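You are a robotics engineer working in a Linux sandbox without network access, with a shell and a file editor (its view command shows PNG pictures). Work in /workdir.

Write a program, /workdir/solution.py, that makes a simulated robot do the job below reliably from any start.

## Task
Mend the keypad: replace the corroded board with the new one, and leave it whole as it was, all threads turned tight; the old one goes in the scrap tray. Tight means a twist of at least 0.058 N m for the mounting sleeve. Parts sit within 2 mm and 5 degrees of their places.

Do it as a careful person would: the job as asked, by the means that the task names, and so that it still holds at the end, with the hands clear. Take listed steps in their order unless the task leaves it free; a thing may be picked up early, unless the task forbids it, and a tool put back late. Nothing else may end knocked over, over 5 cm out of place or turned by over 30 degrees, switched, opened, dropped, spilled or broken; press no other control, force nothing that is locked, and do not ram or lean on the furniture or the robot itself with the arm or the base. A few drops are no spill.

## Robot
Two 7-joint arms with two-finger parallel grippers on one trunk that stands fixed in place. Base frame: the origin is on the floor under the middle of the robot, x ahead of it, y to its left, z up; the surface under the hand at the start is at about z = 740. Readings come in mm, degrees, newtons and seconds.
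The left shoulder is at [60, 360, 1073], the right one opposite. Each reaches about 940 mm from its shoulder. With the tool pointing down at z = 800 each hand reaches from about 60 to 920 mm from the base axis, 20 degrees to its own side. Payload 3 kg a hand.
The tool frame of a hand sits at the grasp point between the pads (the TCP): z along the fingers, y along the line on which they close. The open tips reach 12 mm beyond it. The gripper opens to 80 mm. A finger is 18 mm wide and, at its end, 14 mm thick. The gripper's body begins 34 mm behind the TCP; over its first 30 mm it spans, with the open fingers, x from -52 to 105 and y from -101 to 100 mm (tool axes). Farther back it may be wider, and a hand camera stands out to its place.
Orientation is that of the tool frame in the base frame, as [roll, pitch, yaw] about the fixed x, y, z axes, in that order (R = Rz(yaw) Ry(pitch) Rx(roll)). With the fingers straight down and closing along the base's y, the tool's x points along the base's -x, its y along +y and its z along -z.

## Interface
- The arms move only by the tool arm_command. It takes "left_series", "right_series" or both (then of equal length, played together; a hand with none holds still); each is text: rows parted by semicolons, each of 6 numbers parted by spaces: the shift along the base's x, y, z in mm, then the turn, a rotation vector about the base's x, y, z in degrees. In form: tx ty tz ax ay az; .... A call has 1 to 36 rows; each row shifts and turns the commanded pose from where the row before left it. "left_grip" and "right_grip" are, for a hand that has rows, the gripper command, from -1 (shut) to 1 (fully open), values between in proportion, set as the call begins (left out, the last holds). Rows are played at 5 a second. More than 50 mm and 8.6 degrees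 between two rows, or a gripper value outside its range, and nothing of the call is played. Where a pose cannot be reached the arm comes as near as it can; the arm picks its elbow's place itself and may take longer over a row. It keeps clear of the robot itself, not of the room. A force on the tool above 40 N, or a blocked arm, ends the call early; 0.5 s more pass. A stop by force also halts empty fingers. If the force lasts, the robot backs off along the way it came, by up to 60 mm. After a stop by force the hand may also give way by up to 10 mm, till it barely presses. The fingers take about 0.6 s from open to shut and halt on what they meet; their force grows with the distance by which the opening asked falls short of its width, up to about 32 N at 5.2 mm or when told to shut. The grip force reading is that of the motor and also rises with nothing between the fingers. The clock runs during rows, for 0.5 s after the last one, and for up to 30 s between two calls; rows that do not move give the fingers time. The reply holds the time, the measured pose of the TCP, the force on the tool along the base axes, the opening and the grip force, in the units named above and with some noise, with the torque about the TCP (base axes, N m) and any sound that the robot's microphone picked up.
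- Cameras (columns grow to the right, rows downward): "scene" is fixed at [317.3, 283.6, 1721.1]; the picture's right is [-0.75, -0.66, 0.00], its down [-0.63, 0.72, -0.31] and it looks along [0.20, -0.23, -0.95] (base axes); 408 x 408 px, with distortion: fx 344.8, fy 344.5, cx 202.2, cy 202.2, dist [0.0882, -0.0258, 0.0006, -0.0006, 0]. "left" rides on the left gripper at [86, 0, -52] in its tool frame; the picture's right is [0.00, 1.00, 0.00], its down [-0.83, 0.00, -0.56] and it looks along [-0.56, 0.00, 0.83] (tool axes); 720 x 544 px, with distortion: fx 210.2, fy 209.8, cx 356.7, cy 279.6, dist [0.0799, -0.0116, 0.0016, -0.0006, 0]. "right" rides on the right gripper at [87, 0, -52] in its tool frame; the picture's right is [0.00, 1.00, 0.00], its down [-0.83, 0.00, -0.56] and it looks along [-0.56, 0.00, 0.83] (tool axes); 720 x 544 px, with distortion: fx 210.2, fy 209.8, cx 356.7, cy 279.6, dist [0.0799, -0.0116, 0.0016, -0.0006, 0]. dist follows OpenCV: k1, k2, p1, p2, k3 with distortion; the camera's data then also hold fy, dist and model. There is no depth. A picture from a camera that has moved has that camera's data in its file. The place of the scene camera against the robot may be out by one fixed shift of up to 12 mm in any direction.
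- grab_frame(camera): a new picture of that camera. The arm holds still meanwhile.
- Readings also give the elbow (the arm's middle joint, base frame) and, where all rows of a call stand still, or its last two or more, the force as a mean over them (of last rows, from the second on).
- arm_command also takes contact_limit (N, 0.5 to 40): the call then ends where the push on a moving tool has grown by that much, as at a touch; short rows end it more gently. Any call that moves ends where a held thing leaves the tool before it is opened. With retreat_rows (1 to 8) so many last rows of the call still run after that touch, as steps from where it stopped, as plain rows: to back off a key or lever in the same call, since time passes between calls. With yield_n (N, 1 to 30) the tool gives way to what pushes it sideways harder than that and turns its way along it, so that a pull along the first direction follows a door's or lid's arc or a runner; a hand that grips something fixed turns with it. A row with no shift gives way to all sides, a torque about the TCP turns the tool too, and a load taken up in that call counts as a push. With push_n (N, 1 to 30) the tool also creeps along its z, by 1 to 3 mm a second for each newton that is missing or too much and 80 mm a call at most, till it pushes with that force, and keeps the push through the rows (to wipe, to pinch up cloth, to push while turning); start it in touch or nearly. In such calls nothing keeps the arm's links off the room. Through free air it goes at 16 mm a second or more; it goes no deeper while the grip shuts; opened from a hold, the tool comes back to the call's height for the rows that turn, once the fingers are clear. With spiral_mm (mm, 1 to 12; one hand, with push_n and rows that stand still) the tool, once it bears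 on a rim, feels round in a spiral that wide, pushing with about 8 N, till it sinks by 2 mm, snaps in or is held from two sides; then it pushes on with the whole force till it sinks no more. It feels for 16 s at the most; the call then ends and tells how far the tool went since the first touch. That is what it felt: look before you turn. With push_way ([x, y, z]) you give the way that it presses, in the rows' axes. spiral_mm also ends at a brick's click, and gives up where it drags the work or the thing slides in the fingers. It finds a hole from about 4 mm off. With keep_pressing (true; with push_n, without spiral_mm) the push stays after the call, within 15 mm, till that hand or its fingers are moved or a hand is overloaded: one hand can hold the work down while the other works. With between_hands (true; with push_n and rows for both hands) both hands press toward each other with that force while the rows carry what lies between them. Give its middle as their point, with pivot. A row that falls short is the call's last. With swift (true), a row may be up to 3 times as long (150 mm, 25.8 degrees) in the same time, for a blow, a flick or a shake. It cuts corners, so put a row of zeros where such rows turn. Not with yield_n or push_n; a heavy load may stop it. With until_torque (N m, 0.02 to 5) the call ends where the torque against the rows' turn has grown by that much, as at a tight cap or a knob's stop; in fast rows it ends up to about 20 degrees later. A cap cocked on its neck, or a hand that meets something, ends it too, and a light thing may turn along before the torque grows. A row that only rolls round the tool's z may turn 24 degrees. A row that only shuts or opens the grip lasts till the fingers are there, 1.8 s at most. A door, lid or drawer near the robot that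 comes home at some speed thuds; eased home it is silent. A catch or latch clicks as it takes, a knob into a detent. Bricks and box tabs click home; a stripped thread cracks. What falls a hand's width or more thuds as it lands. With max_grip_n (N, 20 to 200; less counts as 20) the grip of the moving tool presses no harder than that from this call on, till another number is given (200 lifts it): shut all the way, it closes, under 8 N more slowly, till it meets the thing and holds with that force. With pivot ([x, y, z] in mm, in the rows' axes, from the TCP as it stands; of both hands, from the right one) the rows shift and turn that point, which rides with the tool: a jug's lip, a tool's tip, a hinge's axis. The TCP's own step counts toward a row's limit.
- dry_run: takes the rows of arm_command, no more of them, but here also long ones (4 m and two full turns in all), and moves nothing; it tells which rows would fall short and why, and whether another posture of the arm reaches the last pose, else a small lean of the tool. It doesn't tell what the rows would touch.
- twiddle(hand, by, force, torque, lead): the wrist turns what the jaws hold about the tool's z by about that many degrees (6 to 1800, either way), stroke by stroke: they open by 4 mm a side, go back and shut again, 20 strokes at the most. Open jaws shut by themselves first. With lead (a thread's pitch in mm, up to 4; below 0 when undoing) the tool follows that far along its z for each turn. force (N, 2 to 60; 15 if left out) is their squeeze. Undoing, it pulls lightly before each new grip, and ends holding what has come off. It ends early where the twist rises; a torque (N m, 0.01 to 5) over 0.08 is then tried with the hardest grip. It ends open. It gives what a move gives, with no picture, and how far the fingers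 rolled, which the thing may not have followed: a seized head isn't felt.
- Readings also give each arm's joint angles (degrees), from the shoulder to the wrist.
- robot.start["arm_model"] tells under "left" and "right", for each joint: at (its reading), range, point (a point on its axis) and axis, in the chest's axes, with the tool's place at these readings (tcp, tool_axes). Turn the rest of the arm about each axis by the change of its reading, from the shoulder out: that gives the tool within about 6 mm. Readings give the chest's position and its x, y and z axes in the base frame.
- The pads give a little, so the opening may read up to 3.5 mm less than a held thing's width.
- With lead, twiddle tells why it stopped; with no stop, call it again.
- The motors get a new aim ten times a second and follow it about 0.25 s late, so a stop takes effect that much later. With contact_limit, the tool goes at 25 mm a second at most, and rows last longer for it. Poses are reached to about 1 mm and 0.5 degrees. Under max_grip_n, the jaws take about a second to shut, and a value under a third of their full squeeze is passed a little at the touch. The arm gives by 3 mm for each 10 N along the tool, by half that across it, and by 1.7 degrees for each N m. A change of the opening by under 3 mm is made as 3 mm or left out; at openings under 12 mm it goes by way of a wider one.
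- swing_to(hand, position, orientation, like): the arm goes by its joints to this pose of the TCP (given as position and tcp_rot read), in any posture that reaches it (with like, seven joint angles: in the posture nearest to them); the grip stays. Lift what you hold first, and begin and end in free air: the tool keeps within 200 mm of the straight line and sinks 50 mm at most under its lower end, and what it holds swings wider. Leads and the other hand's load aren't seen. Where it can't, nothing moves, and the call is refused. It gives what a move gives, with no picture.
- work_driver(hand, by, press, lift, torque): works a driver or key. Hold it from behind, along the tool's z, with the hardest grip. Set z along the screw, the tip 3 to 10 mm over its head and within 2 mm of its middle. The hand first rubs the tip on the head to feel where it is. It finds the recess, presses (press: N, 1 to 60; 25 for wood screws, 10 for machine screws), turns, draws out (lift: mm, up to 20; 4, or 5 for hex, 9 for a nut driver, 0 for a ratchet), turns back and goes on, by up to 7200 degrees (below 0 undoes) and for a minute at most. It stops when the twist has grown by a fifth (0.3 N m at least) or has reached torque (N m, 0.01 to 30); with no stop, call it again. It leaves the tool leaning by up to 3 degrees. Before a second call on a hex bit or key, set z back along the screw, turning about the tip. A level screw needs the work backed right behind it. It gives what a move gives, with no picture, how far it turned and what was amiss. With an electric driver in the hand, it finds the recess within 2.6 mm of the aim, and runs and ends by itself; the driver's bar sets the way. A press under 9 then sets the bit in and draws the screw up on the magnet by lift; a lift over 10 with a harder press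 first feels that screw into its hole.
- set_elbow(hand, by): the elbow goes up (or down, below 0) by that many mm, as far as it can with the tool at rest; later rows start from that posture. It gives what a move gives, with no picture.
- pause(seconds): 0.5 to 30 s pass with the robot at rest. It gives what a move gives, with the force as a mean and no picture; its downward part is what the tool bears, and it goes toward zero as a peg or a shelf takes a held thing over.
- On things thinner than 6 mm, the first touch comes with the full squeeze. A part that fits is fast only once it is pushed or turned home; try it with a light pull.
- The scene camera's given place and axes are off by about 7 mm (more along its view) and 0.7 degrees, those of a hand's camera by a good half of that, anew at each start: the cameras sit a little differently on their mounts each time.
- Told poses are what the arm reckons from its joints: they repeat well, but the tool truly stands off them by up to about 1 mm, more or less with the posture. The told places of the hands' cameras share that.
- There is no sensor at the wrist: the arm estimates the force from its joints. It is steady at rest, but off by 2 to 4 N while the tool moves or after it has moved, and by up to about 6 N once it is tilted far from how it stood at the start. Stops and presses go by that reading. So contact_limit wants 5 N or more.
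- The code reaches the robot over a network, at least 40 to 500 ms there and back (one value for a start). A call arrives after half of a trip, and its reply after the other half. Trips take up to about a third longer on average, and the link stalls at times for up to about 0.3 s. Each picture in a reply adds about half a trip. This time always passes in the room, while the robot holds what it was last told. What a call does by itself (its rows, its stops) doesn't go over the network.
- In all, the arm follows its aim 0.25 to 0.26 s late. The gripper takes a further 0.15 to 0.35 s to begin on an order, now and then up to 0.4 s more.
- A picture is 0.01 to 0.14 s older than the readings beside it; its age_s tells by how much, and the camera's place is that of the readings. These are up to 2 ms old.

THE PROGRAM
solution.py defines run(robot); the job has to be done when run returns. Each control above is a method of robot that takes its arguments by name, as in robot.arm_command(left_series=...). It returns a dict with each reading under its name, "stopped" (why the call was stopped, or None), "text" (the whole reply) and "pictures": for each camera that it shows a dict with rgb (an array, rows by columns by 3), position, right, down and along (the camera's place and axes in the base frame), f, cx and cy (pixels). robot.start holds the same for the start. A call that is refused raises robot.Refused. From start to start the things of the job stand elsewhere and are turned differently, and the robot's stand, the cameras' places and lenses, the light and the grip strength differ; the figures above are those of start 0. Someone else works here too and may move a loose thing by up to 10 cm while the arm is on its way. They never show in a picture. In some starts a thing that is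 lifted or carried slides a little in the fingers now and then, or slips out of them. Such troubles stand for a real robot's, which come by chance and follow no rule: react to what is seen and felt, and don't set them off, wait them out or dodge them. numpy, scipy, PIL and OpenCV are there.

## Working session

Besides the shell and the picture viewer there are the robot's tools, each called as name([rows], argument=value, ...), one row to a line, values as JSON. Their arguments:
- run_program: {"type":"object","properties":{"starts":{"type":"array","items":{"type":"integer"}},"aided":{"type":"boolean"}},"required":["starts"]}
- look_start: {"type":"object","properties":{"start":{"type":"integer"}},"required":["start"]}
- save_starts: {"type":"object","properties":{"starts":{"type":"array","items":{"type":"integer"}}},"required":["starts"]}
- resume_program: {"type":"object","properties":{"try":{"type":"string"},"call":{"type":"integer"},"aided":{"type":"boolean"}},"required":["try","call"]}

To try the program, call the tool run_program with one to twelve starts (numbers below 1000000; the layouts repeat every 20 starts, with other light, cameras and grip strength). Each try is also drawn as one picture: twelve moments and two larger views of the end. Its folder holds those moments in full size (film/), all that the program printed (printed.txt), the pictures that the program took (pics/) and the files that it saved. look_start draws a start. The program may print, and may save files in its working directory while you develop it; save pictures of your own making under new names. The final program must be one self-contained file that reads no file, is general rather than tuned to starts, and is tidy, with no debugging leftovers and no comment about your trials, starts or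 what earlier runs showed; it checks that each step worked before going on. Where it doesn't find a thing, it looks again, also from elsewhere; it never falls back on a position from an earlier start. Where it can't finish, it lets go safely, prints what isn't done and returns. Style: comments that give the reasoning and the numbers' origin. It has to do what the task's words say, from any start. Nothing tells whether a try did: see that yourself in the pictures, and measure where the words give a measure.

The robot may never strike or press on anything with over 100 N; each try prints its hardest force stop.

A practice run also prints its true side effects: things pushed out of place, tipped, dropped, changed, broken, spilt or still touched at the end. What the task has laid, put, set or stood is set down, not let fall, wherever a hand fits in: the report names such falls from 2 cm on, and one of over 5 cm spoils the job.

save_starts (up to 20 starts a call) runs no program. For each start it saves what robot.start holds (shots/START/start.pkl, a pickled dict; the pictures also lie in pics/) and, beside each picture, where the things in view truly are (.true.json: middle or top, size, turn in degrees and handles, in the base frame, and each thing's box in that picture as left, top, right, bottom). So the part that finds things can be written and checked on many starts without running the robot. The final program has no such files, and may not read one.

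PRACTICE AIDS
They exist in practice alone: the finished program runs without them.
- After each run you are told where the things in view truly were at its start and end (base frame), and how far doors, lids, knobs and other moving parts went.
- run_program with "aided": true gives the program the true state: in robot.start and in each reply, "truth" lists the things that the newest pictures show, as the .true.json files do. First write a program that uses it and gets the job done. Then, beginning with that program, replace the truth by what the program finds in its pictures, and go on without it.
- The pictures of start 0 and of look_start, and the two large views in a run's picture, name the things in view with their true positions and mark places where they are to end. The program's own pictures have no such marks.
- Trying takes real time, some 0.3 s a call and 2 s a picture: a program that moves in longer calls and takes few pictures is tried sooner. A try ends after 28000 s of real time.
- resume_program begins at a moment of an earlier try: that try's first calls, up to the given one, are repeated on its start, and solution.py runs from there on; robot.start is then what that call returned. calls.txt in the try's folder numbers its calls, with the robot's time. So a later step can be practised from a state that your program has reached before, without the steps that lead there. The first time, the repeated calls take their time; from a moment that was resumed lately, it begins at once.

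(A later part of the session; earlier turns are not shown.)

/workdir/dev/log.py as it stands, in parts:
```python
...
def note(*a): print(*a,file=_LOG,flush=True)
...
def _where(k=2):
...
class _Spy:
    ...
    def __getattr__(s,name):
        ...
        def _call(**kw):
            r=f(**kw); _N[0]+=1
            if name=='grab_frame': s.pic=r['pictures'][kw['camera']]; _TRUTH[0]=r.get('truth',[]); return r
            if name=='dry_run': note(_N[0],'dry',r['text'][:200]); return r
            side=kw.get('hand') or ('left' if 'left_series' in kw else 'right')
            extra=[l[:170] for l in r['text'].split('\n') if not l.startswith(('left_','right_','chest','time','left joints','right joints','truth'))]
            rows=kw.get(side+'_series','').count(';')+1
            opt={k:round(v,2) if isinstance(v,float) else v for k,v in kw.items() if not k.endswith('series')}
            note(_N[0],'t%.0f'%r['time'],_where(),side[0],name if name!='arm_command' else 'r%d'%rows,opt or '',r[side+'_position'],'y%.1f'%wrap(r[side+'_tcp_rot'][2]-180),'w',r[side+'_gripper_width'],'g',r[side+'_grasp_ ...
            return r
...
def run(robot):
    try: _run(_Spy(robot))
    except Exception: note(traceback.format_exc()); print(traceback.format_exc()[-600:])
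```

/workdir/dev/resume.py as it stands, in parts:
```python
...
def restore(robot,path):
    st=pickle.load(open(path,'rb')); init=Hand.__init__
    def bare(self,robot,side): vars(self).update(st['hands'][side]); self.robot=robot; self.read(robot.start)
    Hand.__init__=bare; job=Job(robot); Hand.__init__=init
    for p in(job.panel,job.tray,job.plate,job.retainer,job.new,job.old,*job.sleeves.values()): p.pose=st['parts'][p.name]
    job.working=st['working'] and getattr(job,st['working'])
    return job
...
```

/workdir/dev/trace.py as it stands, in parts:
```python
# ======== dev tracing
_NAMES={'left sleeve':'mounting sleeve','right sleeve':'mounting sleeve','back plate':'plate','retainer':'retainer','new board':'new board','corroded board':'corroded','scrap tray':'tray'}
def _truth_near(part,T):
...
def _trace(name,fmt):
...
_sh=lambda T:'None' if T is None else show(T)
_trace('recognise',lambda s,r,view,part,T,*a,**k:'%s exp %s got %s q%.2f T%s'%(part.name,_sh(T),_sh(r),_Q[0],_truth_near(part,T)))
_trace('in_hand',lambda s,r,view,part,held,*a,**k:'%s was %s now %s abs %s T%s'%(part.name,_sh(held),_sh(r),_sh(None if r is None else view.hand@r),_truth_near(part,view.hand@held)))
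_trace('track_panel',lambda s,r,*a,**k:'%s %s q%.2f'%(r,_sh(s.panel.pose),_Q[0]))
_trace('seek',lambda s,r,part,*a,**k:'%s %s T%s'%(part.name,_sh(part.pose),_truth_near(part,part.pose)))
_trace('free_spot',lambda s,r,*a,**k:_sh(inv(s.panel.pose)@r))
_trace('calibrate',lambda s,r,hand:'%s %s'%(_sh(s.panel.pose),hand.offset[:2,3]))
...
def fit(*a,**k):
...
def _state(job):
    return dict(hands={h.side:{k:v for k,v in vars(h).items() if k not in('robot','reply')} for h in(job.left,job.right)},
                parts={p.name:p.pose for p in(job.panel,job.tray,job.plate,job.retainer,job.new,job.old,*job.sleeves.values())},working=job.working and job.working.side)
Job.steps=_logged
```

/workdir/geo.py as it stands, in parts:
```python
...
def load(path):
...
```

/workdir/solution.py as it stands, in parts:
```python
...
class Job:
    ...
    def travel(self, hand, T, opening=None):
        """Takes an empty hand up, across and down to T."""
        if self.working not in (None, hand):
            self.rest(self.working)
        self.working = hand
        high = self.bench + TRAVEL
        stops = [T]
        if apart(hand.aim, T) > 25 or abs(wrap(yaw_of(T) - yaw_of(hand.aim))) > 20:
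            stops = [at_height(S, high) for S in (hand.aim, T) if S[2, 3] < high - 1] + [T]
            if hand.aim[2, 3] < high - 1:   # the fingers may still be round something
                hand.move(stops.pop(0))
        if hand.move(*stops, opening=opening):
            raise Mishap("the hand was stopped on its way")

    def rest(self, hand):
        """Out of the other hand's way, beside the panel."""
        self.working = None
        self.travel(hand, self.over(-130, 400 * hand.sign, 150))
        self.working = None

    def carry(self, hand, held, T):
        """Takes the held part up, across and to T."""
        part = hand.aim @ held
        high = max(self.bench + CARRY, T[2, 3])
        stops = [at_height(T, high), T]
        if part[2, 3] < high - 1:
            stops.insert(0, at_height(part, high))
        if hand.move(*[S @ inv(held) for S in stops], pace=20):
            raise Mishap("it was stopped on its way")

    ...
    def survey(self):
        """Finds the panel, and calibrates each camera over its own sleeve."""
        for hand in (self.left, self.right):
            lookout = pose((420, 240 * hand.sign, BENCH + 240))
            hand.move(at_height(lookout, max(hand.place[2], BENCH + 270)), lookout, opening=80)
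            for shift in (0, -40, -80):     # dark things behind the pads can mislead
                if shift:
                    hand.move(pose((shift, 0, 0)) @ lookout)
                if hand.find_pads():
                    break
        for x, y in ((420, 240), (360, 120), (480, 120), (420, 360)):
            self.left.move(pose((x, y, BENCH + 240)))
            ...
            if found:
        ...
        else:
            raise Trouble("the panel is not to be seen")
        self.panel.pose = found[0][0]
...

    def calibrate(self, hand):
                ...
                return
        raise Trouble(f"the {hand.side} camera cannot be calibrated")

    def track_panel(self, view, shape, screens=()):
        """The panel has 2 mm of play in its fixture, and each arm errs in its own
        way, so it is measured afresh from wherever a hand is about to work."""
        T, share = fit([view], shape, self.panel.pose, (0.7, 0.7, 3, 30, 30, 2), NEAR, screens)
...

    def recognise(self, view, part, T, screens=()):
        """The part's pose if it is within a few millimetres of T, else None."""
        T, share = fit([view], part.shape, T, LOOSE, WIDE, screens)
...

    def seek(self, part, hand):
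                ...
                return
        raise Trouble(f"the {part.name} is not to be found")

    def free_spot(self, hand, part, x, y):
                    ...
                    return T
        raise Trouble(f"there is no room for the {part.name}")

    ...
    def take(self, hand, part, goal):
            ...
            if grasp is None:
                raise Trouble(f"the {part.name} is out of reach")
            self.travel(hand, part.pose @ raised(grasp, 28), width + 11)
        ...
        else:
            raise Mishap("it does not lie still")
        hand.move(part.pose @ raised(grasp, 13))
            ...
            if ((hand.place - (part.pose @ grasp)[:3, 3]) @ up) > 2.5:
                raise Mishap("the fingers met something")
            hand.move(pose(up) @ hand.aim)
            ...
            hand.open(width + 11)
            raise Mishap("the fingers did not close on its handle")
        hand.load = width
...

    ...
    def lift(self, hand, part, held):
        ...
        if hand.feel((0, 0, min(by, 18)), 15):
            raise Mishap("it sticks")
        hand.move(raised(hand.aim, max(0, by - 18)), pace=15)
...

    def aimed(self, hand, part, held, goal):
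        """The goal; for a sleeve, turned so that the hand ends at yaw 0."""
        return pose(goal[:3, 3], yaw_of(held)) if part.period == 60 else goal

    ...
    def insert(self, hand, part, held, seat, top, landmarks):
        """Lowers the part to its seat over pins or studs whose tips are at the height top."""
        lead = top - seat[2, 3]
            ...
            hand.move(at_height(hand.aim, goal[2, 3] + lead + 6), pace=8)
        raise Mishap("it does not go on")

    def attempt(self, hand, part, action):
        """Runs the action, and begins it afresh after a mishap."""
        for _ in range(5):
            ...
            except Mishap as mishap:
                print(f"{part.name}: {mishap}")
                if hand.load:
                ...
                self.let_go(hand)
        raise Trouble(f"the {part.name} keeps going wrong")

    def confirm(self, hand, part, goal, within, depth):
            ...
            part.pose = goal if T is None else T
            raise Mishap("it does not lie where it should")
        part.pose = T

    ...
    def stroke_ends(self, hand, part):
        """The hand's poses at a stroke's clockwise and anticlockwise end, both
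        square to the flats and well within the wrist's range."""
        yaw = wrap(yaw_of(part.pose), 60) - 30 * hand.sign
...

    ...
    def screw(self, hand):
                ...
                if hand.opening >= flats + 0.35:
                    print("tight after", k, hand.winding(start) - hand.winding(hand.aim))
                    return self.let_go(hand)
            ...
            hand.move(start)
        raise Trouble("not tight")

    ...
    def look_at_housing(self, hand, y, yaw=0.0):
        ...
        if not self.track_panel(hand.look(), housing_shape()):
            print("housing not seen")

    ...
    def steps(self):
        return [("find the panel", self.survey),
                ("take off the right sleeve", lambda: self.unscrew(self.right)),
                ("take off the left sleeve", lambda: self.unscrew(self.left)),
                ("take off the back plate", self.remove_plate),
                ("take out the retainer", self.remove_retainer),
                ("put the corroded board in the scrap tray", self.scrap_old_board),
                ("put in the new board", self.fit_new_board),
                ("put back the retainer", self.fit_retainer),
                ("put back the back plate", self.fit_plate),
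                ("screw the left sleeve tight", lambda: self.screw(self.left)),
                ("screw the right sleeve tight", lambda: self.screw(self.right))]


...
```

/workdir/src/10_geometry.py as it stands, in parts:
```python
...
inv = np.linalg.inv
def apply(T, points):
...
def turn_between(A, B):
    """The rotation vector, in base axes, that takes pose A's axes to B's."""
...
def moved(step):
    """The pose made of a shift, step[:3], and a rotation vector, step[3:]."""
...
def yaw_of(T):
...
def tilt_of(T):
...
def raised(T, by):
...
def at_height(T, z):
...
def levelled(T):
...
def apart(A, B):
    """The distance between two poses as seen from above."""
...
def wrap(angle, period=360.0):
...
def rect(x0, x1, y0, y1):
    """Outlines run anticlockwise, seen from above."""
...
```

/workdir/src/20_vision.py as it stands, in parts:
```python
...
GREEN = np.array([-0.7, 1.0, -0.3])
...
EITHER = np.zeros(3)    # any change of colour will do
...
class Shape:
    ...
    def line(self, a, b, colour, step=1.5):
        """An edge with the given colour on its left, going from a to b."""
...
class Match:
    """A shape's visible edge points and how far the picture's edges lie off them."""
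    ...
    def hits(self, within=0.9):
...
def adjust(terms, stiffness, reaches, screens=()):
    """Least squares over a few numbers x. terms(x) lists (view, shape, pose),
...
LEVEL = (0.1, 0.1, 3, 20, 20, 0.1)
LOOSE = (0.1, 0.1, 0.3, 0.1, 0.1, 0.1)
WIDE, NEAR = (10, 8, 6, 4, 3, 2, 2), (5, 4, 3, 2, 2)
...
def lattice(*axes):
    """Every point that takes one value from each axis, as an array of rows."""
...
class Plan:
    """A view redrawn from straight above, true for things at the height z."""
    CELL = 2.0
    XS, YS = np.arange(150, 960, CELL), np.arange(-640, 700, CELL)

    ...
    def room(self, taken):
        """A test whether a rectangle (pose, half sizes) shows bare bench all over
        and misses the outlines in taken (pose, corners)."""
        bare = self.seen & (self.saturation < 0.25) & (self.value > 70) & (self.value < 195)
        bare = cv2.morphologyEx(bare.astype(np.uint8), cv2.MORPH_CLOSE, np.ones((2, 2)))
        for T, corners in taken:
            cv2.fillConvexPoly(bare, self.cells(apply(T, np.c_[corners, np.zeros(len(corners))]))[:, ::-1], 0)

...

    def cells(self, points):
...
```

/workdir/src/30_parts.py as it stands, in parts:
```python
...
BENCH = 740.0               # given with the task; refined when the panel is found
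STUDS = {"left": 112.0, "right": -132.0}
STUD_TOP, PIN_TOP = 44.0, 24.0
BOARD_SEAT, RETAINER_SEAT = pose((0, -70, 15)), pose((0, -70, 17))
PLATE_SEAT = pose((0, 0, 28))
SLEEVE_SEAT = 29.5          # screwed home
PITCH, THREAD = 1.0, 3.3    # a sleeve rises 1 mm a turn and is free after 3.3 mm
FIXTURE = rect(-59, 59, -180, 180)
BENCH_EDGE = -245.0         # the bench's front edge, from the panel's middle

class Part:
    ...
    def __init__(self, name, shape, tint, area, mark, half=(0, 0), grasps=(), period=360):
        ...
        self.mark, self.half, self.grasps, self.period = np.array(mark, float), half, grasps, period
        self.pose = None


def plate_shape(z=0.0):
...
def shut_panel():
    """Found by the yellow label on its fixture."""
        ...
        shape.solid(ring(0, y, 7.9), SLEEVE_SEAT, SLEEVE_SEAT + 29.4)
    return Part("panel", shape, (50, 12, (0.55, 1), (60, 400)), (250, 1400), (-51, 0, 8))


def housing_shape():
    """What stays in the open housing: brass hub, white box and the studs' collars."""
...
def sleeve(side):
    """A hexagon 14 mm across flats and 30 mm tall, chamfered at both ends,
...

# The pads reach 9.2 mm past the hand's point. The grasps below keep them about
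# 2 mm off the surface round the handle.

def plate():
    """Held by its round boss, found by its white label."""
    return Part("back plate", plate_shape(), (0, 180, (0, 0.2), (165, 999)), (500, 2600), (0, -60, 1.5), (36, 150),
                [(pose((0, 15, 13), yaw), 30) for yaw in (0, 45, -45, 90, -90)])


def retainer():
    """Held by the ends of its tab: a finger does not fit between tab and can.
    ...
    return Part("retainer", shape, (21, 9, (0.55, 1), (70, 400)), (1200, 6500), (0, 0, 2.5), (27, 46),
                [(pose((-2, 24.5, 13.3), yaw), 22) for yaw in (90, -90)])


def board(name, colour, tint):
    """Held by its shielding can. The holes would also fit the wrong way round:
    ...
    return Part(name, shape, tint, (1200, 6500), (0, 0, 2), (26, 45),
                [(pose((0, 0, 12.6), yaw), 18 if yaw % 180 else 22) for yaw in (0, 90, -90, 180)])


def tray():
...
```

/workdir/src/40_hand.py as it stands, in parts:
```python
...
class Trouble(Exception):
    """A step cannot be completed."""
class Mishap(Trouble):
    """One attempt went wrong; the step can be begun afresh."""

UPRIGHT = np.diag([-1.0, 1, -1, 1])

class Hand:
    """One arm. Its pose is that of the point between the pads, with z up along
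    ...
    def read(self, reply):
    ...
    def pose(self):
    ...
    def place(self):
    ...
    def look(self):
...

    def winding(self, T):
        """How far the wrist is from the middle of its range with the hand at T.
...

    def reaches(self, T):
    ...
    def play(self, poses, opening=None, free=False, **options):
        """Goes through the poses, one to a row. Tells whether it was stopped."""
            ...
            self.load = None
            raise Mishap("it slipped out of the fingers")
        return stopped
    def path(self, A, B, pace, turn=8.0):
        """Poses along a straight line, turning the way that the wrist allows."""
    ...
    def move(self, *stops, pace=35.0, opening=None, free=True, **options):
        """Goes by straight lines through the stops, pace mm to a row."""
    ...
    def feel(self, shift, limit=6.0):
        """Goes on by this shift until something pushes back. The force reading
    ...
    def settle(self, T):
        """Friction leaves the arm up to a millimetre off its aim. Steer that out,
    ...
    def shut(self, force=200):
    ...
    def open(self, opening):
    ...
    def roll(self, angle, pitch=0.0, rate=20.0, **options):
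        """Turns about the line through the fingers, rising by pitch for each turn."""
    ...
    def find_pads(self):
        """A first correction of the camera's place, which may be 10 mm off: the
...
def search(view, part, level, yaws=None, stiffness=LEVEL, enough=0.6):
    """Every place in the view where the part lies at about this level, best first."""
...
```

View /workdir/pics/a.png

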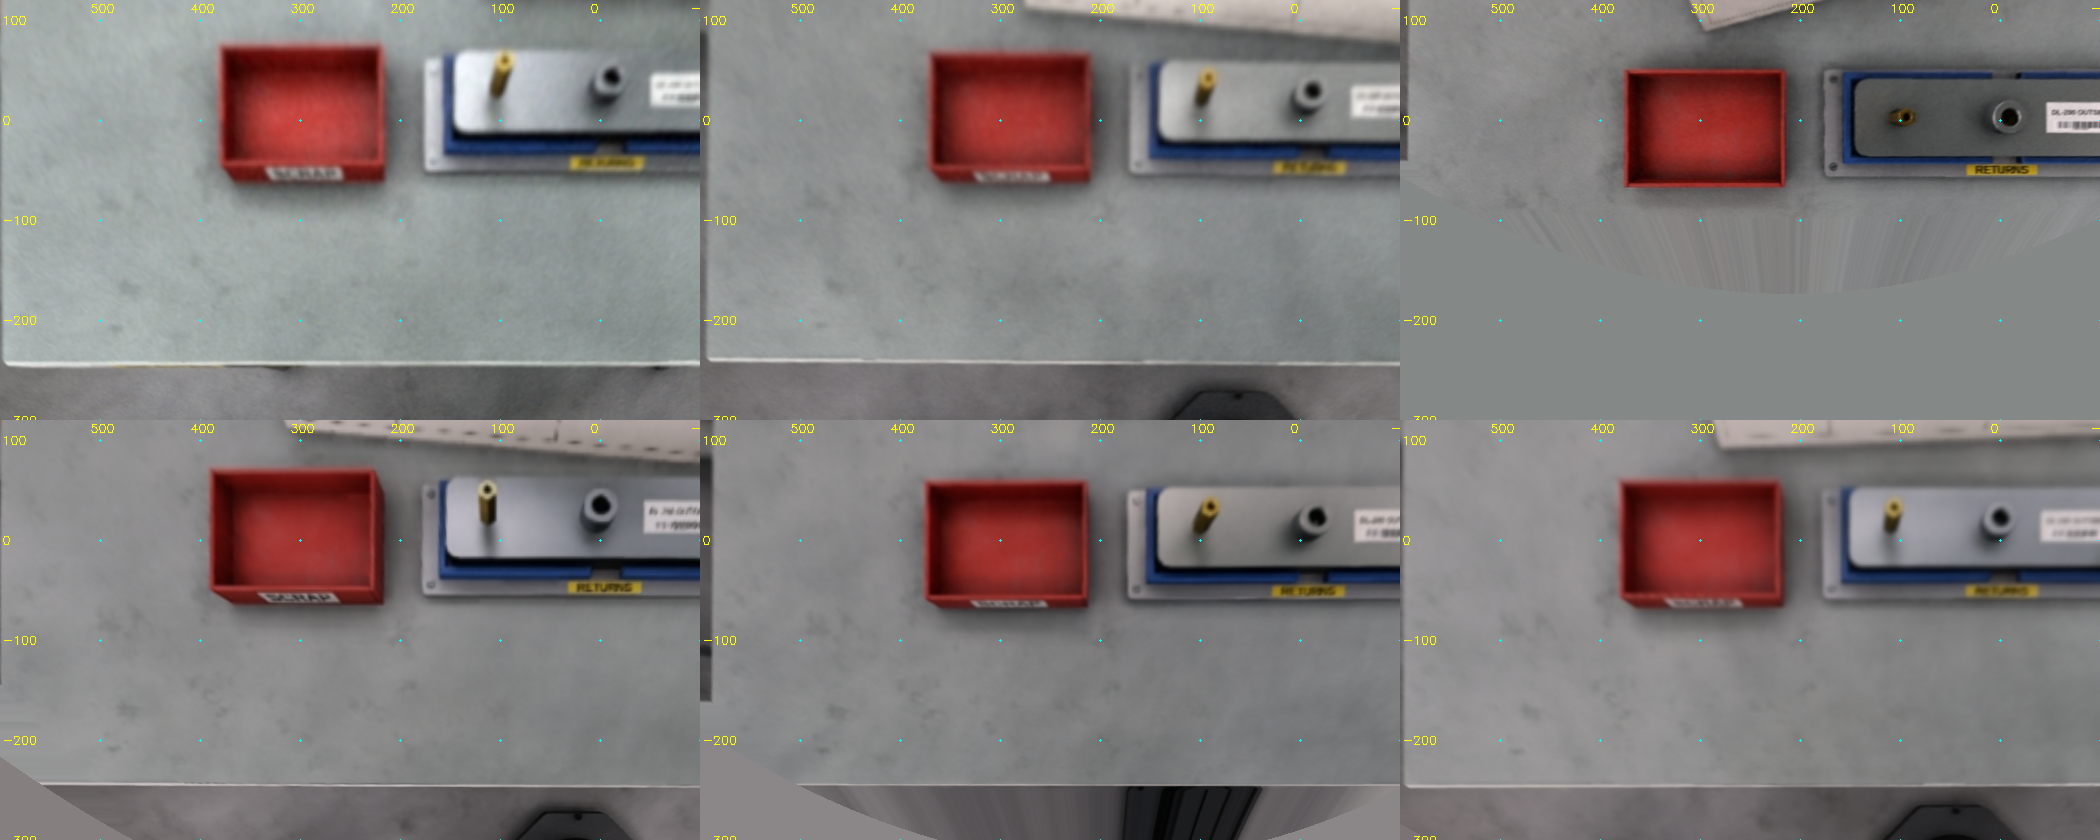

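```bash
cd /workdir && cat > t20.py <<'E'
import json,glob,numpy as np
for s in range(20):
    T={}
    for f in glob.glob(f'shots/{s}/pics/*.true.json'):
        for t in json.load(open(f))['things']:
            if 'centre' in t: T[t['name']]=t
    p=np.array(T['scrap tray']['centre'][:2])+(10,-290); b=T['new board']; L=T.get('keypad leaflet'); r=T['spares rest']
    o=f"{s} panel {p} board {np.array(b['centre'])-(*p,740)} yaw {(b['yaw']+270)%360-180:.0f} tilt {b['tilt']} rest {np.array(r['centre'][:2])-p}"
    if L:
        a=np.radians(L['yaw']); u=np.array([np.cos(a),np.sin(a)]); n=np.array([-u[1],u[0]]); d=np.array(b['centre'][:2])-L['centre'][:2]
        o+=f" leaflet: before foot {-(d@n)-96.5:.0f} beyond end {abs(d@u)-210:.0f}"
    print(o)
E
python t20.py
```

```text
0 panel [645. 100.] board [-135. -323.   13.] yaw -70 tilt 16 rest [-115. -255.] leaflet: before foot 238 beyond end 33
1 panel [595.  50.] board [ -92. -345.   14.] yaw 48 tilt 9 rest [-108. -282.] leaflet: before foot 150 beyond end 315
2 panel [545. 150.] board [  66. -295.   19.] yaw 29 tilt 0 rest [  40. -272.] leaflet: before foot -9 beyond end 157
3 panel [645. 100.] board [-159. -188.    6.] yaw -114 tilt 0 rest [ -30. -265.]
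4 panel [645.   0.] board [-172. -166.    6.] yaw -50 tilt 0 rest [ -30. -265.]
5 panel [645.   0.] board [  -4. -261.   14.] yaw -59 tilt 18 rest [  10. -307.] leaflet: before foot 208 beyond end 116
6 panel [595.   0.] board [  53. -292.   15.] yaw 30 tilt 18 rest [  99. -294.] leaflet: before foot 146 beyond end 63
7 panel [545.   0.] board [  92. -338.    6.] yaw 108 tilt 0 rest [ -30. -265.] leaflet: before foot 160 beyond end 194
8 panel [545.   0.] board [-141. -270.    6.] yaw -37 tilt 0 rest [ -30. -265.] leaflet: before foot 290 beyond end -138
9 panel [595. 150.] board [-100. -227.    9.] yaw 25 tilt 3 rest [ -19. -250.] leaflet: before foot 195 beyond end 30
10 panel [495.   0.] board [ -48. -270.   15.] yaw -147 tilt 17 rest [ -89. -291.] leaflet: before foot 118 beyond end 23
11 panel [595. 150.] board [  67. -295.    6.] yaw 160 tilt 0 rest [ -30. -265.] leaflet: before foot -15 beyond end 185
12 panel [ 545. -100.] board [ 115. -112.    6.] yaw 12 tilt 0 rest [ -30. -265.] leaflet: before foot 91 beyond end -28
13 panel [545. 100.] board [-149. -185.    6.] yaw 85 tilt 0 rest [ -30. -265.] leaflet: before foot 338 beyond end -52
14 panel [645. -50.] board [ 154. -245.    6.] yaw -61 tilt 0 rest [ -30. -265.] leaflet: before foot -26 beyond end 130
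15 panel [545. 150.] board [ -27. -296.   14.] yaw 113 tilt 10 rest [  30. -295.] leaflet: before foot 193 beyond end 160
16 panel [495.   0.] board [-149. -298.    9.] yaw -139 tilt 3 rest [-155. -199.] leaflet: before foot 250 beyond end 13
17 panel [595. 150.] board [-101. -328.    6.] yaw -161 tilt 0 rest [ -30. -265.] leaflet: before foot 214 beyond end 178
18 panel [545.   0.] board [-160.  -68.    6.] yaw -108 tilt 0 rest [ -30. -265.] leaflet: before foot 238 beyond end -147
19 panel [645.   0.] board [-158. -293.    9.] yaw 158 tilt 4 rest [ -99. -234.]
```

```bash
cd /workdir && python - <<'E'
s=open('src/30_parts.py').read()
s=s.replace('''# The pads reach 9.2 mm past the hand's point. The grasps below keep them about
# 2 mm off the surface round the handle.''','''# The fingers reach 12 mm past the hand's point. The grasps below keep them just
# off the surface round the handle.''')
s=s.replace("[(pose((0, 15, 13), yaw), 30) for yaw in (0, 45, -45, 90, -90)])","[(pose((0, 15, 14.4), yaw), 30) for yaw in range(-135, 181, 45)])")
s=s.replace("pose((-2, 24.5, 13.3), yaw)","pose((-2, 24, 15), yaw)").replace("pose((0, 0, 12.6), yaw)","pose((0, 0, 14.3), yaw)")
s=s.replace("        self.pose = None\n","        self.pose = None    # None while it is not known\n        self.spot = None    # a place on the bench that is kept free for it\n")
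s=s.replace('''        self.spot = None    # a place on the bench that is kept free for it
''','''        self.spot = None    # a place on the bench that is kept free for it

    def outline(self, T):
        x, y = self.half
        return apply(T, np.c_[rect(-x, x, -y, y), np.zeros(4)])
''')
open('src/30_parts.py','w').write(s)
s=open('src/20_vision.py').read()
s=s.replace('''        and misses the outlines in taken (pose, corners)."""''','''        and misses the outlines in taken."""''')
s=s.replace('''        for T, corners in taken:
            cv2.fillConvexPoly(bare, self.cells(apply(T, np.c_[corners, np.zeros(len(corners))]))[:, ::-1], 0)''','''        for corners in taken:
            cv2.fillConvexPoly(bare, self.cells(corners)[:, ::-1], 0)''')
s=s.replace("XS, YS = np.arange(150, 960, CELL), np.arange(-640, 700, CELL)","XS, YS = np.arange(150, 960, CELL), np.arange(-640, 760, CELL)")
open('src/20_vision.py','w').write(s)
s=open('src/40_hand.py').read()
s=s.replace('''    def winding(self, T):''','''    def heard(self, sound):
        return any(line.startswith("heard") and sound in line for line in self.reply["text"].splitlines())

    def winding(self, T):''')
open('src/40_hand.py','w').write(s)
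s=open('src/30_parts.py').read()
s=s.replace("FIXTURE = rect(-59, 59, -180, 180)\n","")
s=s.replace('''(250, 1400), (-51, 0, 8))''','''(250, 1400), (-51, 0, 8), (59, 180))''')
open('src/30_parts.py','w').write(s)
E
cat > src/50_job.py <<'E'


# ---------------------------------------------------------------- the job

TRAVEL = 88.0   # an empty hand's height over the bench: its tips clear the sleeves by 16 mm
CARRY = 44.0    # a carried part's: 14 mm over a parked sleeve, and no far way to fall
SPARE = 12.0    # how far a carried part keeps above the studs, in case it slides
STROKE = 180.0  # three flats of a sleeve's hexagon

# The lowest points of a hand above its fingers: its body, the camera and its bracket.
UNDERSIDE = np.vstack([lattice((-31, 0, 31), np.linspace(-101, 101, 21), [34]),
                       lattice((-104, -86), (-20, 0, 20), [40]), [(52, 0, 34)]])


class Job:
    def __init__(self, robot):
        self.left, self.right = Hand(robot, "left"), Hand(robot, "right")
        self.panel, self.tray = shut_panel(), tray()
        self.sleeves = {side: sleeve(side) for side in STUDS}
        self.plate, self.retainer = plate(), retainer()
        self.new = board("new board", GREEN, (145, 30, (0.25, 1), (15, 200)))
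        self.old = board("corroded board", EITHER, (52, 16, (0.3, 1), (25, 150)))
        self.working = None     # the hand that is over the work
        self.held = None        # the pose in that hand of the part that it holds

    @property
    def bench(self):
        return self.panel.pose[2, 3]

    def over(self, x, y, z, yaw=0.0):
        return self.panel.pose @ pose((x, y, z), yaw)

    def other(self, hand):
        return self.left if hand is self.right else self.right

    def seated(self, part, seat):
        return np.linalg.norm((part.pose - self.panel.pose @ seat)[:3, 3]) < 4

    # ------------------------------------------------------------ getting about

    def travel(self, hand, T, opening=None):
        """Takes an empty hand up, across and down to T."""
        if self.working not in (None, hand):
            self.rest(self.working)
        self.working = hand
        high = self.bench + TRAVEL
        stops = [T]
        if apart(hand.aim, T) > 25 or abs(wrap(yaw_of(T) - yaw_of(hand.aim))) > 20:
            stops = [at_height(S, high) for S in (hand.aim, T) if S[2, 3] < high - 1] + [T]
            if hand.aim[2, 3] < high - 1:   # the fingers may still be round something
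                hand.move(stops.pop(0))
        if hand.move(*stops, opening=opening):
            raise Mishap("the hand was stopped on its way")

    def rest(self, hand):
        """Out of the other hand's way, beside the panel."""
        self.working = None
        self.travel(hand, self.over(-130, 400 * hand.sign, 150))
        self.working = None

    def flying(self, part, T):
        """T at the height at which the part is carried there."""
        studs = apply(inv(T) @ self.panel.pose, [(0, y, 0) for y in STUDS.values()])
        gap = np.linalg.norm(np.maximum(np.abs(studs[:, :2]) - part.half, 0), axis=1).min()
        return at_height(T, self.bench + max(CARRY, STUD_TOP + SPARE - 0.6 * max(gap - 12, 0)))

    def carry(self, hand, part, T):
        """Takes the held part across to T."""
        there = self.flying(part, T) @ inv(self.held)
        here = self.flying(part, levelled(hand.aim @ self.held)) @ inv(self.held)
        across = [self.flying(part, S @ self.held) @ inv(self.held) for S in hand.path(here, there, 12)]
        if hand.move(here, *across, T @ inv(self.held), pace=15):
            raise Mishap("it was stopped on its way")

    def headroom(self, T):
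        """How far the hand's body stays above what it is over, with the hand at T."""
        points = apply(inv(self.panel.pose) @ T, UNDERSIDE)
        ground = np.where((np.abs(points[:, :2]) < (46, 160)).all(axis=1), 30.0, 16.0)
        posts = [((0, y), STUD_TOP) for y in STUDS.values()]
        for part in self.sleeves.values():
            if part.pose is not None:
                foot = apply(inv(self.panel.pose), part.pose[:3, 3])
                posts.append((foot[:2], foot[2] + 30))
        for middle, top in posts:
            ground = np.maximum(ground, top * (np.linalg.norm(points[:, :2] - middle, axis=1) < 24))
        return float((points[:, 2] - ground).min())

    # ------------------------------------------------------------ finding things

    def survey(self):
        """Finds the panel, and calibrates each camera over its own sleeve."""
        for hand in (self.left, self.right):
            lookout = pose((420, 240 * hand.sign, BENCH + 240))
            hand.move(at_height(lookout, max(hand.place[2], BENCH + 270)), lookout, opening=80)
            for shift in (0, -40, -80):     # dark things behind the pads can mislead
                if shift:
                    hand.move(pose((shift, 0, 0)) @ lookout)
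                if hand.find_pads():
                    break
        for x, y in ((420, 240), (360, 120), (480, 120), (420, 360)):
            self.left.move(pose((x, y, BENCH + 240)))
            found = search(self.left.look(), self.panel, BENCH, np.arange(-45, 46, 3), enough=0.5)
            if found:
                break
        else:
            raise Trouble("the panel is not to be seen")
        self.panel.pose = found[0][0]
        self.working = self.right
        for hand in (self.left, self.right):
            self.calibrate(hand)

    def calibrate(self, hand):
        for x in (-60, -90, -30):
            self.travel(hand, self.over(x, STUDS[hand.side] / 2, 130))
            found = search(hand.look(), self.panel, self.bench, yaw_of(self.panel.pose) + np.arange(-3, 4), enough=0.5)
            if not found:
                continue
            self.panel.pose, views = found[0][0], []
            for yaw, opening in ((-120, 80), (-30, 50), (60, 26)):
                hand.move(self.over(0, STUDS[hand.side], 100, yaw * hand.sign), opening=opening)
                views.append(hand.look())
            T = hand.calibrate(views, self.panel.shape, self.panel.pose)
            if T is not None:
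                self.panel.pose = T
                return
        raise Trouble(f"the {hand.side} camera cannot be calibrated")

    def track_panel(self, view, shape, screens=()):
        """The panel has 2 mm of play in its fixture, and each arm errs in its own
        way, so it is measured afresh from wherever a hand is about to work."""
        T, share = fit([view], shape, self.panel.pose, (0.7, 0.7, 3, 30, 30, 2), (8, 6) + NEAR, screens)
        good = share > 0.5 and apart(T, self.panel.pose) < 6 and abs(T[2, 3] - self.bench) < 3
        if good:
            self.panel.pose = levelled(T)
        return good

    def recognise(self, view, part, T, screens=()):
        """The part's pose if it is within a few millimetres of T, else None."""
        level = T[2, 3]
        T, share = fit([view], part.shape, T, LOOSE, WIDE, screens)
        if tilt_of(T) < (8 if part.period == 60 else 2):    # within the fit's own scatter
            if part.period == 60 and abs(T[2, 3] - level) < 3:
                # A sleeve is too small to show its distance to better than 1 mm.
                sight = T[:3, 3] + (0, 0, 15) - view.eye
                T = pose(sight * (level - T[2, 3]) / sight[2]) @ T
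            T, share = fit([view], part.shape, levelled(T), LEVEL, NEAR, screens)
        return T if share > 0.55 else None

    def seek(self, part, hand, near):
        """Looks for the part from above the pose near, then from all round."""
        x, y, _ = apply(inv(self.panel.pose), near[:3, 3])
        other = self.other(hand)
        lookouts = [(hand, min(x, 40) - 50, y, 170), (hand, -150, y, 210),
                    (hand, -20, 280 * hand.sign, 210), (hand, -130, 0, 210), (hand, -20, 0, 170),
                    (other, -130, 250 * other.sign, 210), (hand, -150, 380 * hand.sign, 210)]
        twins = [twin.pose for twin in self.sleeves.values() if twin is not part and part.period == 60]
        part.pose = None
        for looker, x, y, z in lookouts:
            if not looker.reaches(self.over(x, y, z)):
                continue
            self.travel(looker, self.over(x, y, z), 80)
            view = looker.look()
            for level in (0, 28):   # on the bench, or on the panel
                found = [T for T, _ in search(view, part, self.bench + level, stiffness=LOOSE, enough=0.65)
                         if -8 < T[2, 3] - self.bench < 60 and tilt_of(T) < 50
                         and all(apart(T, twin) > 12 for twin in twins)]
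                if found:
                    part.pose = found[0]
                    return
        raise Trouble(f"the {part.name} is not to be found")

    def reserve(self, hand, part, x, y):
        """Finds the part a spot on the bare bench before the panel, near (x, y)."""
        taken = [other.outline(T) for other in (self.panel, *self.sleeves.values(), self.plate, self.retainer)
                 for T in (other.pose, other.spot) if other is not part and T is not None]
        places = lattice(np.arange(BENCH_EDGE + 20 + part.half[0], -60, 5), np.arange(-350, 400, 5), [0])
        spots = [self.over(*p) for p in sorted(places, key=lambda p: np.hypot(p[0] - x, p[1] - y))]
        # 10 mm to spare; a sleeve needs more, being narrower than the fingers.
        half = np.maximum(np.add(part.half, 10), (22, 30))
        for look_y in (y, 200 * hand.sign):
            self.travel(hand, self.over(-130, look_y, 200), 80)
            room = Plan(hand.look(), self.bench).room(taken)
            part.spot = next((T for T in spots if hand.reaches(T) and room(T, half)), None)
            if part.spot is not None:
                return
        raise Trouble(f"there is no room for the {part.name}")

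    # ------------------------------------------------------------ handling parts

    def choose_grasp(self, hand, part, goal):
        """A hand and a grasp that the wrist allows at both ends: the given hand if
        it can, with the most headroom, and turned least, away from the leaflet."""
        def cost(choice):
            arm, grasp, _ = choice
            ends = [part.pose @ grasp] + ([] if part.period == 60 else [goal @ grasp])
            if not all(arm.reaches(T) for T in ends):
                return np.inf
            turns = sum((yaw_of(T) / 90) ** 2 + max(abs(arm.winding(T)) - 100, 0) / 50 for T in ends)
            return 30 * (arm is not hand) + turns + max(8 - self.headroom(ends[0]), 0)
        best = min(((arm, *grasp) for arm in (self.left, self.right) for grasp in part.grasps), key=cost)
        if cost(best) == np.inf:
            raise Trouble(f"the {part.name} is out of reach")
        return best

    def approach(self, hand, part, goal):
        """Brings a hand just over the part, which may have been moved since it was
        last seen, and returns that hand with its grasp."""
        for _ in range(6):
            hand, grasp, width = self.choose_grasp(hand, part, goal)
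            self.travel(hand, part.pose @ raised(grasp, 28), width + 7)
            T = self.recognise(hand.look(), part, part.pose)
            if T is None:
                self.seek(part, hand, part.pose)
                continue
            near = apart(T, part.pose) < 5 and np.linalg.norm(turn_between(T, part.pose)) < 8
            part.pose = T
            if near:
                return hand, grasp, width
        raise Mishap("it does not lie still")

    def grip(self, hand, part, grasp, width):
        hand.move(part.pose @ raised(grasp, 13))
        up = part.pose[:3, 2]
        if hand.feel(-13 * up, 7):
            if (hand.place - (part.pose @ grasp)[:3, 3]) @ up > 2.5:
                raise Mishap("the fingers met something")
            hand.move(pose(0.7 * up) @ hand.aim, free=False)
        hand.shut()
        if abs(hand.opening - width) > 2.2:
            raise Mishap("the fingers did not close on its handle")
        hand.load = width
        # Closing centres the handle between the pads and squares it to them.
        off = (inv(hand.pose) @ part.pose @ grasp)[:3, 3]
        self.held = pose((off[0], 0, off[2])) @ inv(grasp)

    def check_hold(self, hand, part):
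        """Looks where the part is in the hand now: it may have slid."""
        view, fits = hand.look(), []
        for drop in (0, 5, 10):
            def terms(x):
                return [(view, part.shape, view.hand @ moved(x) @ raised(self.held, -drop))]
            x = adjust(terms, (0.5, 1.5, 0.5, 1.5, 0.4, 1.0), WIDE)
            match = Match(*terms(x)[0], 2)
            fits.append((match.hits() / max(25, match.count), moved(x) @ raised(self.held, -drop)))
            if fits[-1][0] > 0.8:
                break
        share, held = max(fits, key=lambda item: item[0])
        if share < 0.5:
            raise Mishap("it has shifted in the fingers")
        self.held = held
        return view

    def fetch(self, hand, part, goal):
        """Picks the part up, straight to the height at which it is carried."""
        if not hand.load:
            hand, grasp, width = self.approach(hand, part, goal)
            if part is self.retainer and self.seated(part, RETAINER_SEAT):
                self.unclip(grasp, width)
            else:
                self.grip(hand, part, grasp, width)
        start = hand.aim @ self.held
        rise = max(self.flying(part, start)[2, 3] - start[2, 3], 5)
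        if hand.feel((0, 0, min(rise, 18)), 15):
            raise Mishap("it sticks")
        hand.move(at_height(hand.aim @ self.held, start[2, 3] + rise) @ inv(self.held), pace=15)
        self.check_hold(hand, part)
        return hand

    def aimed(self, part, goal):
        """The goal; for a sleeve, turned so that the hand ends at yaw 0."""
        return pose(goal[:3, 3], yaw_of(self.held)) if part.period == 60 else goal

    def set_down(self, hand, part, goal):
        goal = self.aimed(part, goal)
        self.carry(hand, part, raised(goal, 16))
        self.check_hold(hand, part)
        hand.move(raised(goal, 7) @ inv(self.held))
        if not hand.feel((0, 0, -14)):
            raise Mishap("it finds nothing to stand on")
        part.pose = pose((*(hand.pose @ self.held)[:2, 3], goal[2, 3]), yaw_of(goal))
        self.let_go(hand)

    def let_go(self, hand):
        hand.open(hand.opening + 8)
        hand.move(raised(hand.aim, 28), pace=15)

    def insert(self, hand, part, seat, top, landmarks):
        """Lowers the part to its seat over pins or studs whose tips are at the height top."""
        lead = top - seat[2, 3]
        self.carry(hand, part, raised(self.aimed(part, self.panel.pose @ seat), lead + SPARE))
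        for _ in range(4):
            view = self.check_hold(hand, part)
            if landmarks is not None:
                self.track_panel(view, landmarks, [(part.shape, view.hand @ self.held)])
            goal = self.aimed(part, self.panel.pose @ seat) @ inv(self.held)
            hand.settle(raised(goal, lead + 3))
            hand.feel((0, 0, -lead - 7))
            if hand.place[2] - goal[2, 3] > 3:
                hand.play([hand.aim] * 5, push_n=6, spiral_mm=3, push_way=[0, 0, -1])
            if hand.place[2] - goal[2, 3] < 3:
                part.pose = self.aimed(part, self.panel.pose @ seat)
                return
            hand.move(at_height(hand.aim, goal[2, 3] + lead + SPARE), pace=8)
        raise Mishap("it does not go on")

    def confirm(self, hand, part, within):
        """Looks whether the part lies where it was left."""
        goal = part.pose
        T = self.recognise(hand.look(), part, goal)
        part.pose = goal if T is None else T
        if T is None or apart(T, goal) > within or abs(T[2, 3] - goal[2, 3]) > 3 or tilt_of(T) > 3:
            raise Mishap("it does not lie where it should")

    def attempt(self, part, action):
        """Runs the action, and begins it afresh after a mishap."""
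        for _ in range(6):
            try:
                return action()
            except Mishap as mishap:
                print(f"{part.name}: {mishap}")
                self.put_aside(part, isinstance(mishap, Slip))
        raise Trouble(f"the {part.name} keeps going wrong")

    def put_aside(self, part, lost):
        """Empties the working hand after a mishap, and finds the part again."""
        hand = self.working
        if hand.load:
            try:
                self.carry(hand, part, raised(self.aimed(part, part.spot), 25))
                hand.feel((0, 0, -35))
            except Mishap:
                pass
            lost = True
        self.let_go(hand)
        if lost:
            self.seek(part, hand, hand.pose)

    def park(self, hand, part):
        def action():
            arm = self.fetch(hand, part, part.spot)
            self.set_down(arm, part, part.spot)
            self.confirm(arm, part, 8)
        self.attempt(part, action)

    def mount(self, hand, part, seat, top, landmarks):
        def action():
            arm = self.fetch(hand, part, self.panel.pose @ seat)
            self.insert(arm, part, seat, top, landmarks)
            if part is self.retainer:
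                self.clip(arm)
            self.let_go(arm)
            self.confirm(arm, part, 2.5)
        self.attempt(part, action)

    # ------------------------------------------------------------ the retainer's push fit

    def unclip(self, grasp, width):
        """The retainer holds on harder than the housing weighs, so the left hand
        presses on both rims while the right one pulls. It stands as near as the
        hands' brackets allow, leaning away, and presses a little toward the
        fixture's end, whose friction helps."""
        left, right = self.left, self.right
        lean = pose(turn=(-20, 0, 0)) @ pose(yaw=-90)
        try:
            left.move(self.over(0, 160, 110) @ lean, self.over(0, 48, 58) @ lean, opening=56, pace=25)
            if not left.feel((0, 0, -22)):
                raise Mishap("the housing's rim is not where it should be")
            way = self.panel.pose[:3, :3] @ (0, -0.42, -0.91)
            left.play([left.aim] * 8, push_n=30, push_way=way.round(3).tolist(), keep_pressing=True)
            seen = self.recognise(right.look(), self.retainer, self.retainer.pose)
            self.retainer.pose = self.retainer.pose if seen is None else seen
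            self.grip(right, self.retainer, grasp, width)
            start = right.pose
            for _ in range(14):
                stopped = right.move(raised(right.aim, 1.5), free=False)
                if right.heard("pop"):
                    return
                if stopped or right.place[2] - start[2, 3] > 4:     # the housing comes along
                    break
            right.move(start, pace=2, free=False)
            right.open(width + 7)
            raise Mishap("it does not come off")
        finally:
            left.move(left.pose @ pose((0, 0, 25)), self.over(0, 160, 110) @ lean,
                      self.over(-130, 400, 150), pace=25)

    def clip(self, hand):
        """Presses the retainer home, which it tells by a click."""
        for _ in range(20):
            if hand.heard("click"):
                return hand.move(hand.pose, free=False)
            if hand.move(raised(hand.aim, -1.0), free=False):
                break
        raise Mishap("it does not click home")

    # ------------------------------------------------------------ threads

    def stroke_ends(self, hand, part):
        """The hand's poses at a stroke's clockwise and anticlockwise end, both
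        square to the flats and well within the wrist's range."""
        yaw = wrap(yaw_of(part.pose), 60) - 30 * hand.sign
        yaw = yaw_of(part.pose) + 60 * round((-30 * hand.sign - yaw_of(part.pose)) / 60)
        grip = raised(part.pose, 20.5)[:3, 3]
        return pose(grip, yaw - STROKE / 2), pose(grip, yaw + STROKE / 2)

    def unscrew(self, hand):
        part = self.sleeves[hand.side]
        self.reserve(hand, part, -92, 150 if hand is self.left else -70)
        self.approach(hand, part, part.spot)
        start, _ = self.stroke_ends(hand, part)
        hand.move(raised(start, 28), start, opening=24)
        for k in range(8):
            if k:
                hand.open(24)
                hand.roll(-STROKE)
                hand.move(raised(start, min(THREAD, k * PITCH * STROKE / 360)))
            hand.shut()
            hand.roll(STROKE, PITCH)
        hand.load, self.held = 14, pose((0, 0, -20.5))
        part.pose = hand.aim @ self.held
        self.park(hand, part)

    def screw(self, hand):
        part = self.sleeves[hand.side]
        self.mount(hand, part, pose((0, STUDS[hand.side], SLEEVE_SEAT + THREAD)), STUD_TOP, plate_shape(PLATE_SEAT[2, 3]))
        _, start = self.stroke_ends(hand, part)
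        hand.move(raised(start, 28), start, opening=24)
        for k in range(12):
            hand.shut(20)
            flats, end = hand.opening, hand.winding(start) - STROKE
            while hand.winding(hand.aim) - end > 5:
                stopped = hand.roll(end - hand.winding(hand.aim), PITCH, 12, until_torque=0.2)
                for _ in range(3 if stopped else 0):
                    if hand.opening < flats + 0.35:
                        hand.roll(-8)
                if hand.opening >= flats + 0.35:
                    print("tight after", k, hand.winding(start) - hand.winding(hand.aim))
                    self.let_go(hand)
                    part.pose = pose((*part.pose[:2, 3], self.bench + SLEEVE_SEAT), yaw_of(hand.aim))
                    return self.recognise(hand.look(), part, part.pose)
            hand.open(24)
            hand.roll(hand.winding(start) - hand.winding(hand.aim))
            hand.move(raised(start, -min(THREAD, (k + 1) * PITCH * STROKE / 360)))
        raise Trouble("not tight")

    # ------------------------------------------------------------ the steps

    def look_at_housing(self, hand, y, yaw=0.0):
        self.travel(hand, self.over(0, y, 66, yaw), 60)
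        if not self.track_panel(hand.look(), housing_shape()):
            print("housing not seen")

    def remove_sleeves(self):
        for side, y in STUDS.items():
            self.sleeves[side].pose = self.over(0, y, SLEEVE_SEAT)
        self.unscrew(self.right)

    def remove_plate(self):
        self.reserve(self.left, self.plate, -178, 150)
        self.plate.pose = self.panel.pose @ PLATE_SEAT
        self.park(self.left, self.plate)

    def remove_retainer(self):
        self.reserve(self.right, self.retainer, -98, 35)
        self.look_at_housing(self.right, -70)
        self.retainer.pose = self.panel.pose @ RETAINER_SEAT
        self.park(self.right, self.retainer)

    def scrap_old_board(self):
        self.seek(self.tray, self.left, self.over(0, 290, 0))
        self.old.pose = self.panel.pose @ BOARD_SEAT
        self.old.spot = pose((*self.tray.pose[:2, 3], self.bench + 3), wrap(yaw_of(self.tray.pose), 180))
        self.park(self.left, self.old)

    def fit_new_board(self):
        self.reserve(self.right, self.new, -190, -100)
        self.look_at_housing(self.right, -70)
        self.seek(self.new, self.right, self.over(-40, -270, 0))
        self.mount(self.right, self.new, BOARD_SEAT, PIN_TOP, housing_shape())

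    def fit_retainer(self):
        self.mount(self.right, self.retainer, RETAINER_SEAT, PIN_TOP + 3, housing_shape())

    def fit_plate(self):
        self.look_at_housing(self.left, 15)
        self.mount(self.left, self.plate, PLATE_SEAT, STUD_TOP, None)

    def steps(self):
        return [("find the panel", self.survey),
                ("take off the right sleeve", self.remove_sleeves),
                ("take off the left sleeve", lambda: self.unscrew(self.left)),
                ("take off the back plate", self.remove_plate),
                ("take out the retainer", self.remove_retainer),
                ("put the corroded board in the scrap tray", self.scrap_old_board),
                ("put in the new board", self.fit_new_board),
                ("put back the retainer", self.fit_retainer),
                ("put back the back plate", self.fit_plate),
                ("screw the left sleeve tight", lambda: self.screw(self.left)),
                ("screw the right sleeve tight", lambda: self.screw(self.right))]


def run(robot):
    job = Job(robot)
    for name, step in job.steps():
        step()
    job.rest(job.working)
E
python - <<'E'
s=open('/workdir/src/40_hand.py').read()
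s=s.replace('''UPRIGHT = ''','''class Slip(Mishap):
    """The part is no longer in the fingers."""


UPRIGHT = ''').replace('raise Mishap("it slipped out of the fingers")','raise Slip("it slipped out of the fingers")')
open('/workdir/src/40_hand.py','w').write(s)
s=open('/workdir/dev/trace.py').read()
a=s.index("_trace('in_hand'"); b=s.index("_trace('track_panel'")
s=s[:a]+'''_ch=Job.check_hold
def _check_hold(self,hand,part):
    was=self.held
    try: return _ch(self,hand,part)
    finally:
        t=_truth_near(part,hand.pose@was); true=''
        if isinstance(t,tuple):
            mid={'back plate':7.75,'retainer':5.2}.get(part.name,15 if part.period==60 else 6)
            true='true-est %s yaw %.0f tilt %d'%((inv(hand.pose)[:3,:3]@(t[0]-apply(hand.pose@self.held,(0,0,mid)))).round(1),wrap(t[1]-yaw_of(hand.pose@self.held),part.period),t[2])
        note('   ## hold',part.name,'was',_sh(was),'now',_sh(self.held),true)
Job.check_hold=_check_hold
'''+s[b:]
s=s.replace("_trace('free_spot',lambda s,r,*a,**k:_sh(inv(s.panel.pose)@r))","_trace('reserve',lambda s,r,hand,part,*a:_sh(inv(s.panel.pose)@part.spot))")
s=s.replace("parts={p.name:p.pose for p","parts={p.name:(p.pose,p.spot) for p")
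open('/workdir/dev/trace.py','w').write(s)
s=open('/workdir/dev/resume.py').read()
s=s.replace("p.pose=st['parts'][p.name]","p.pose,p.spot=st['parts'][p.name]")
open('/workdir/dev/resume.py','w').write(s)
s=open('/workdir/dev/log.py').read()
s=s.replace("'right joints','truth'))]","'right joints','truth','stops so far'))]\n            if 'unclip' in _where(): extra.append(('L',r['left_position'],r['left_wrist_force']))")
s=s.replace("extra=[l[:170]","extra=[l.replace('the force on the tool ','')[:110]")
s=s.replace("except Exception: note(traceback.format_exc()); print(traceback.format_exc()[-600:])","except Exception: note(traceback.format_exc()); print(traceback.format_exc()[-160:])")
open('/workdir/dev/log.py','w').write(s)
E
./mk.sh dev/trace.py
```

```text
(no output)
```

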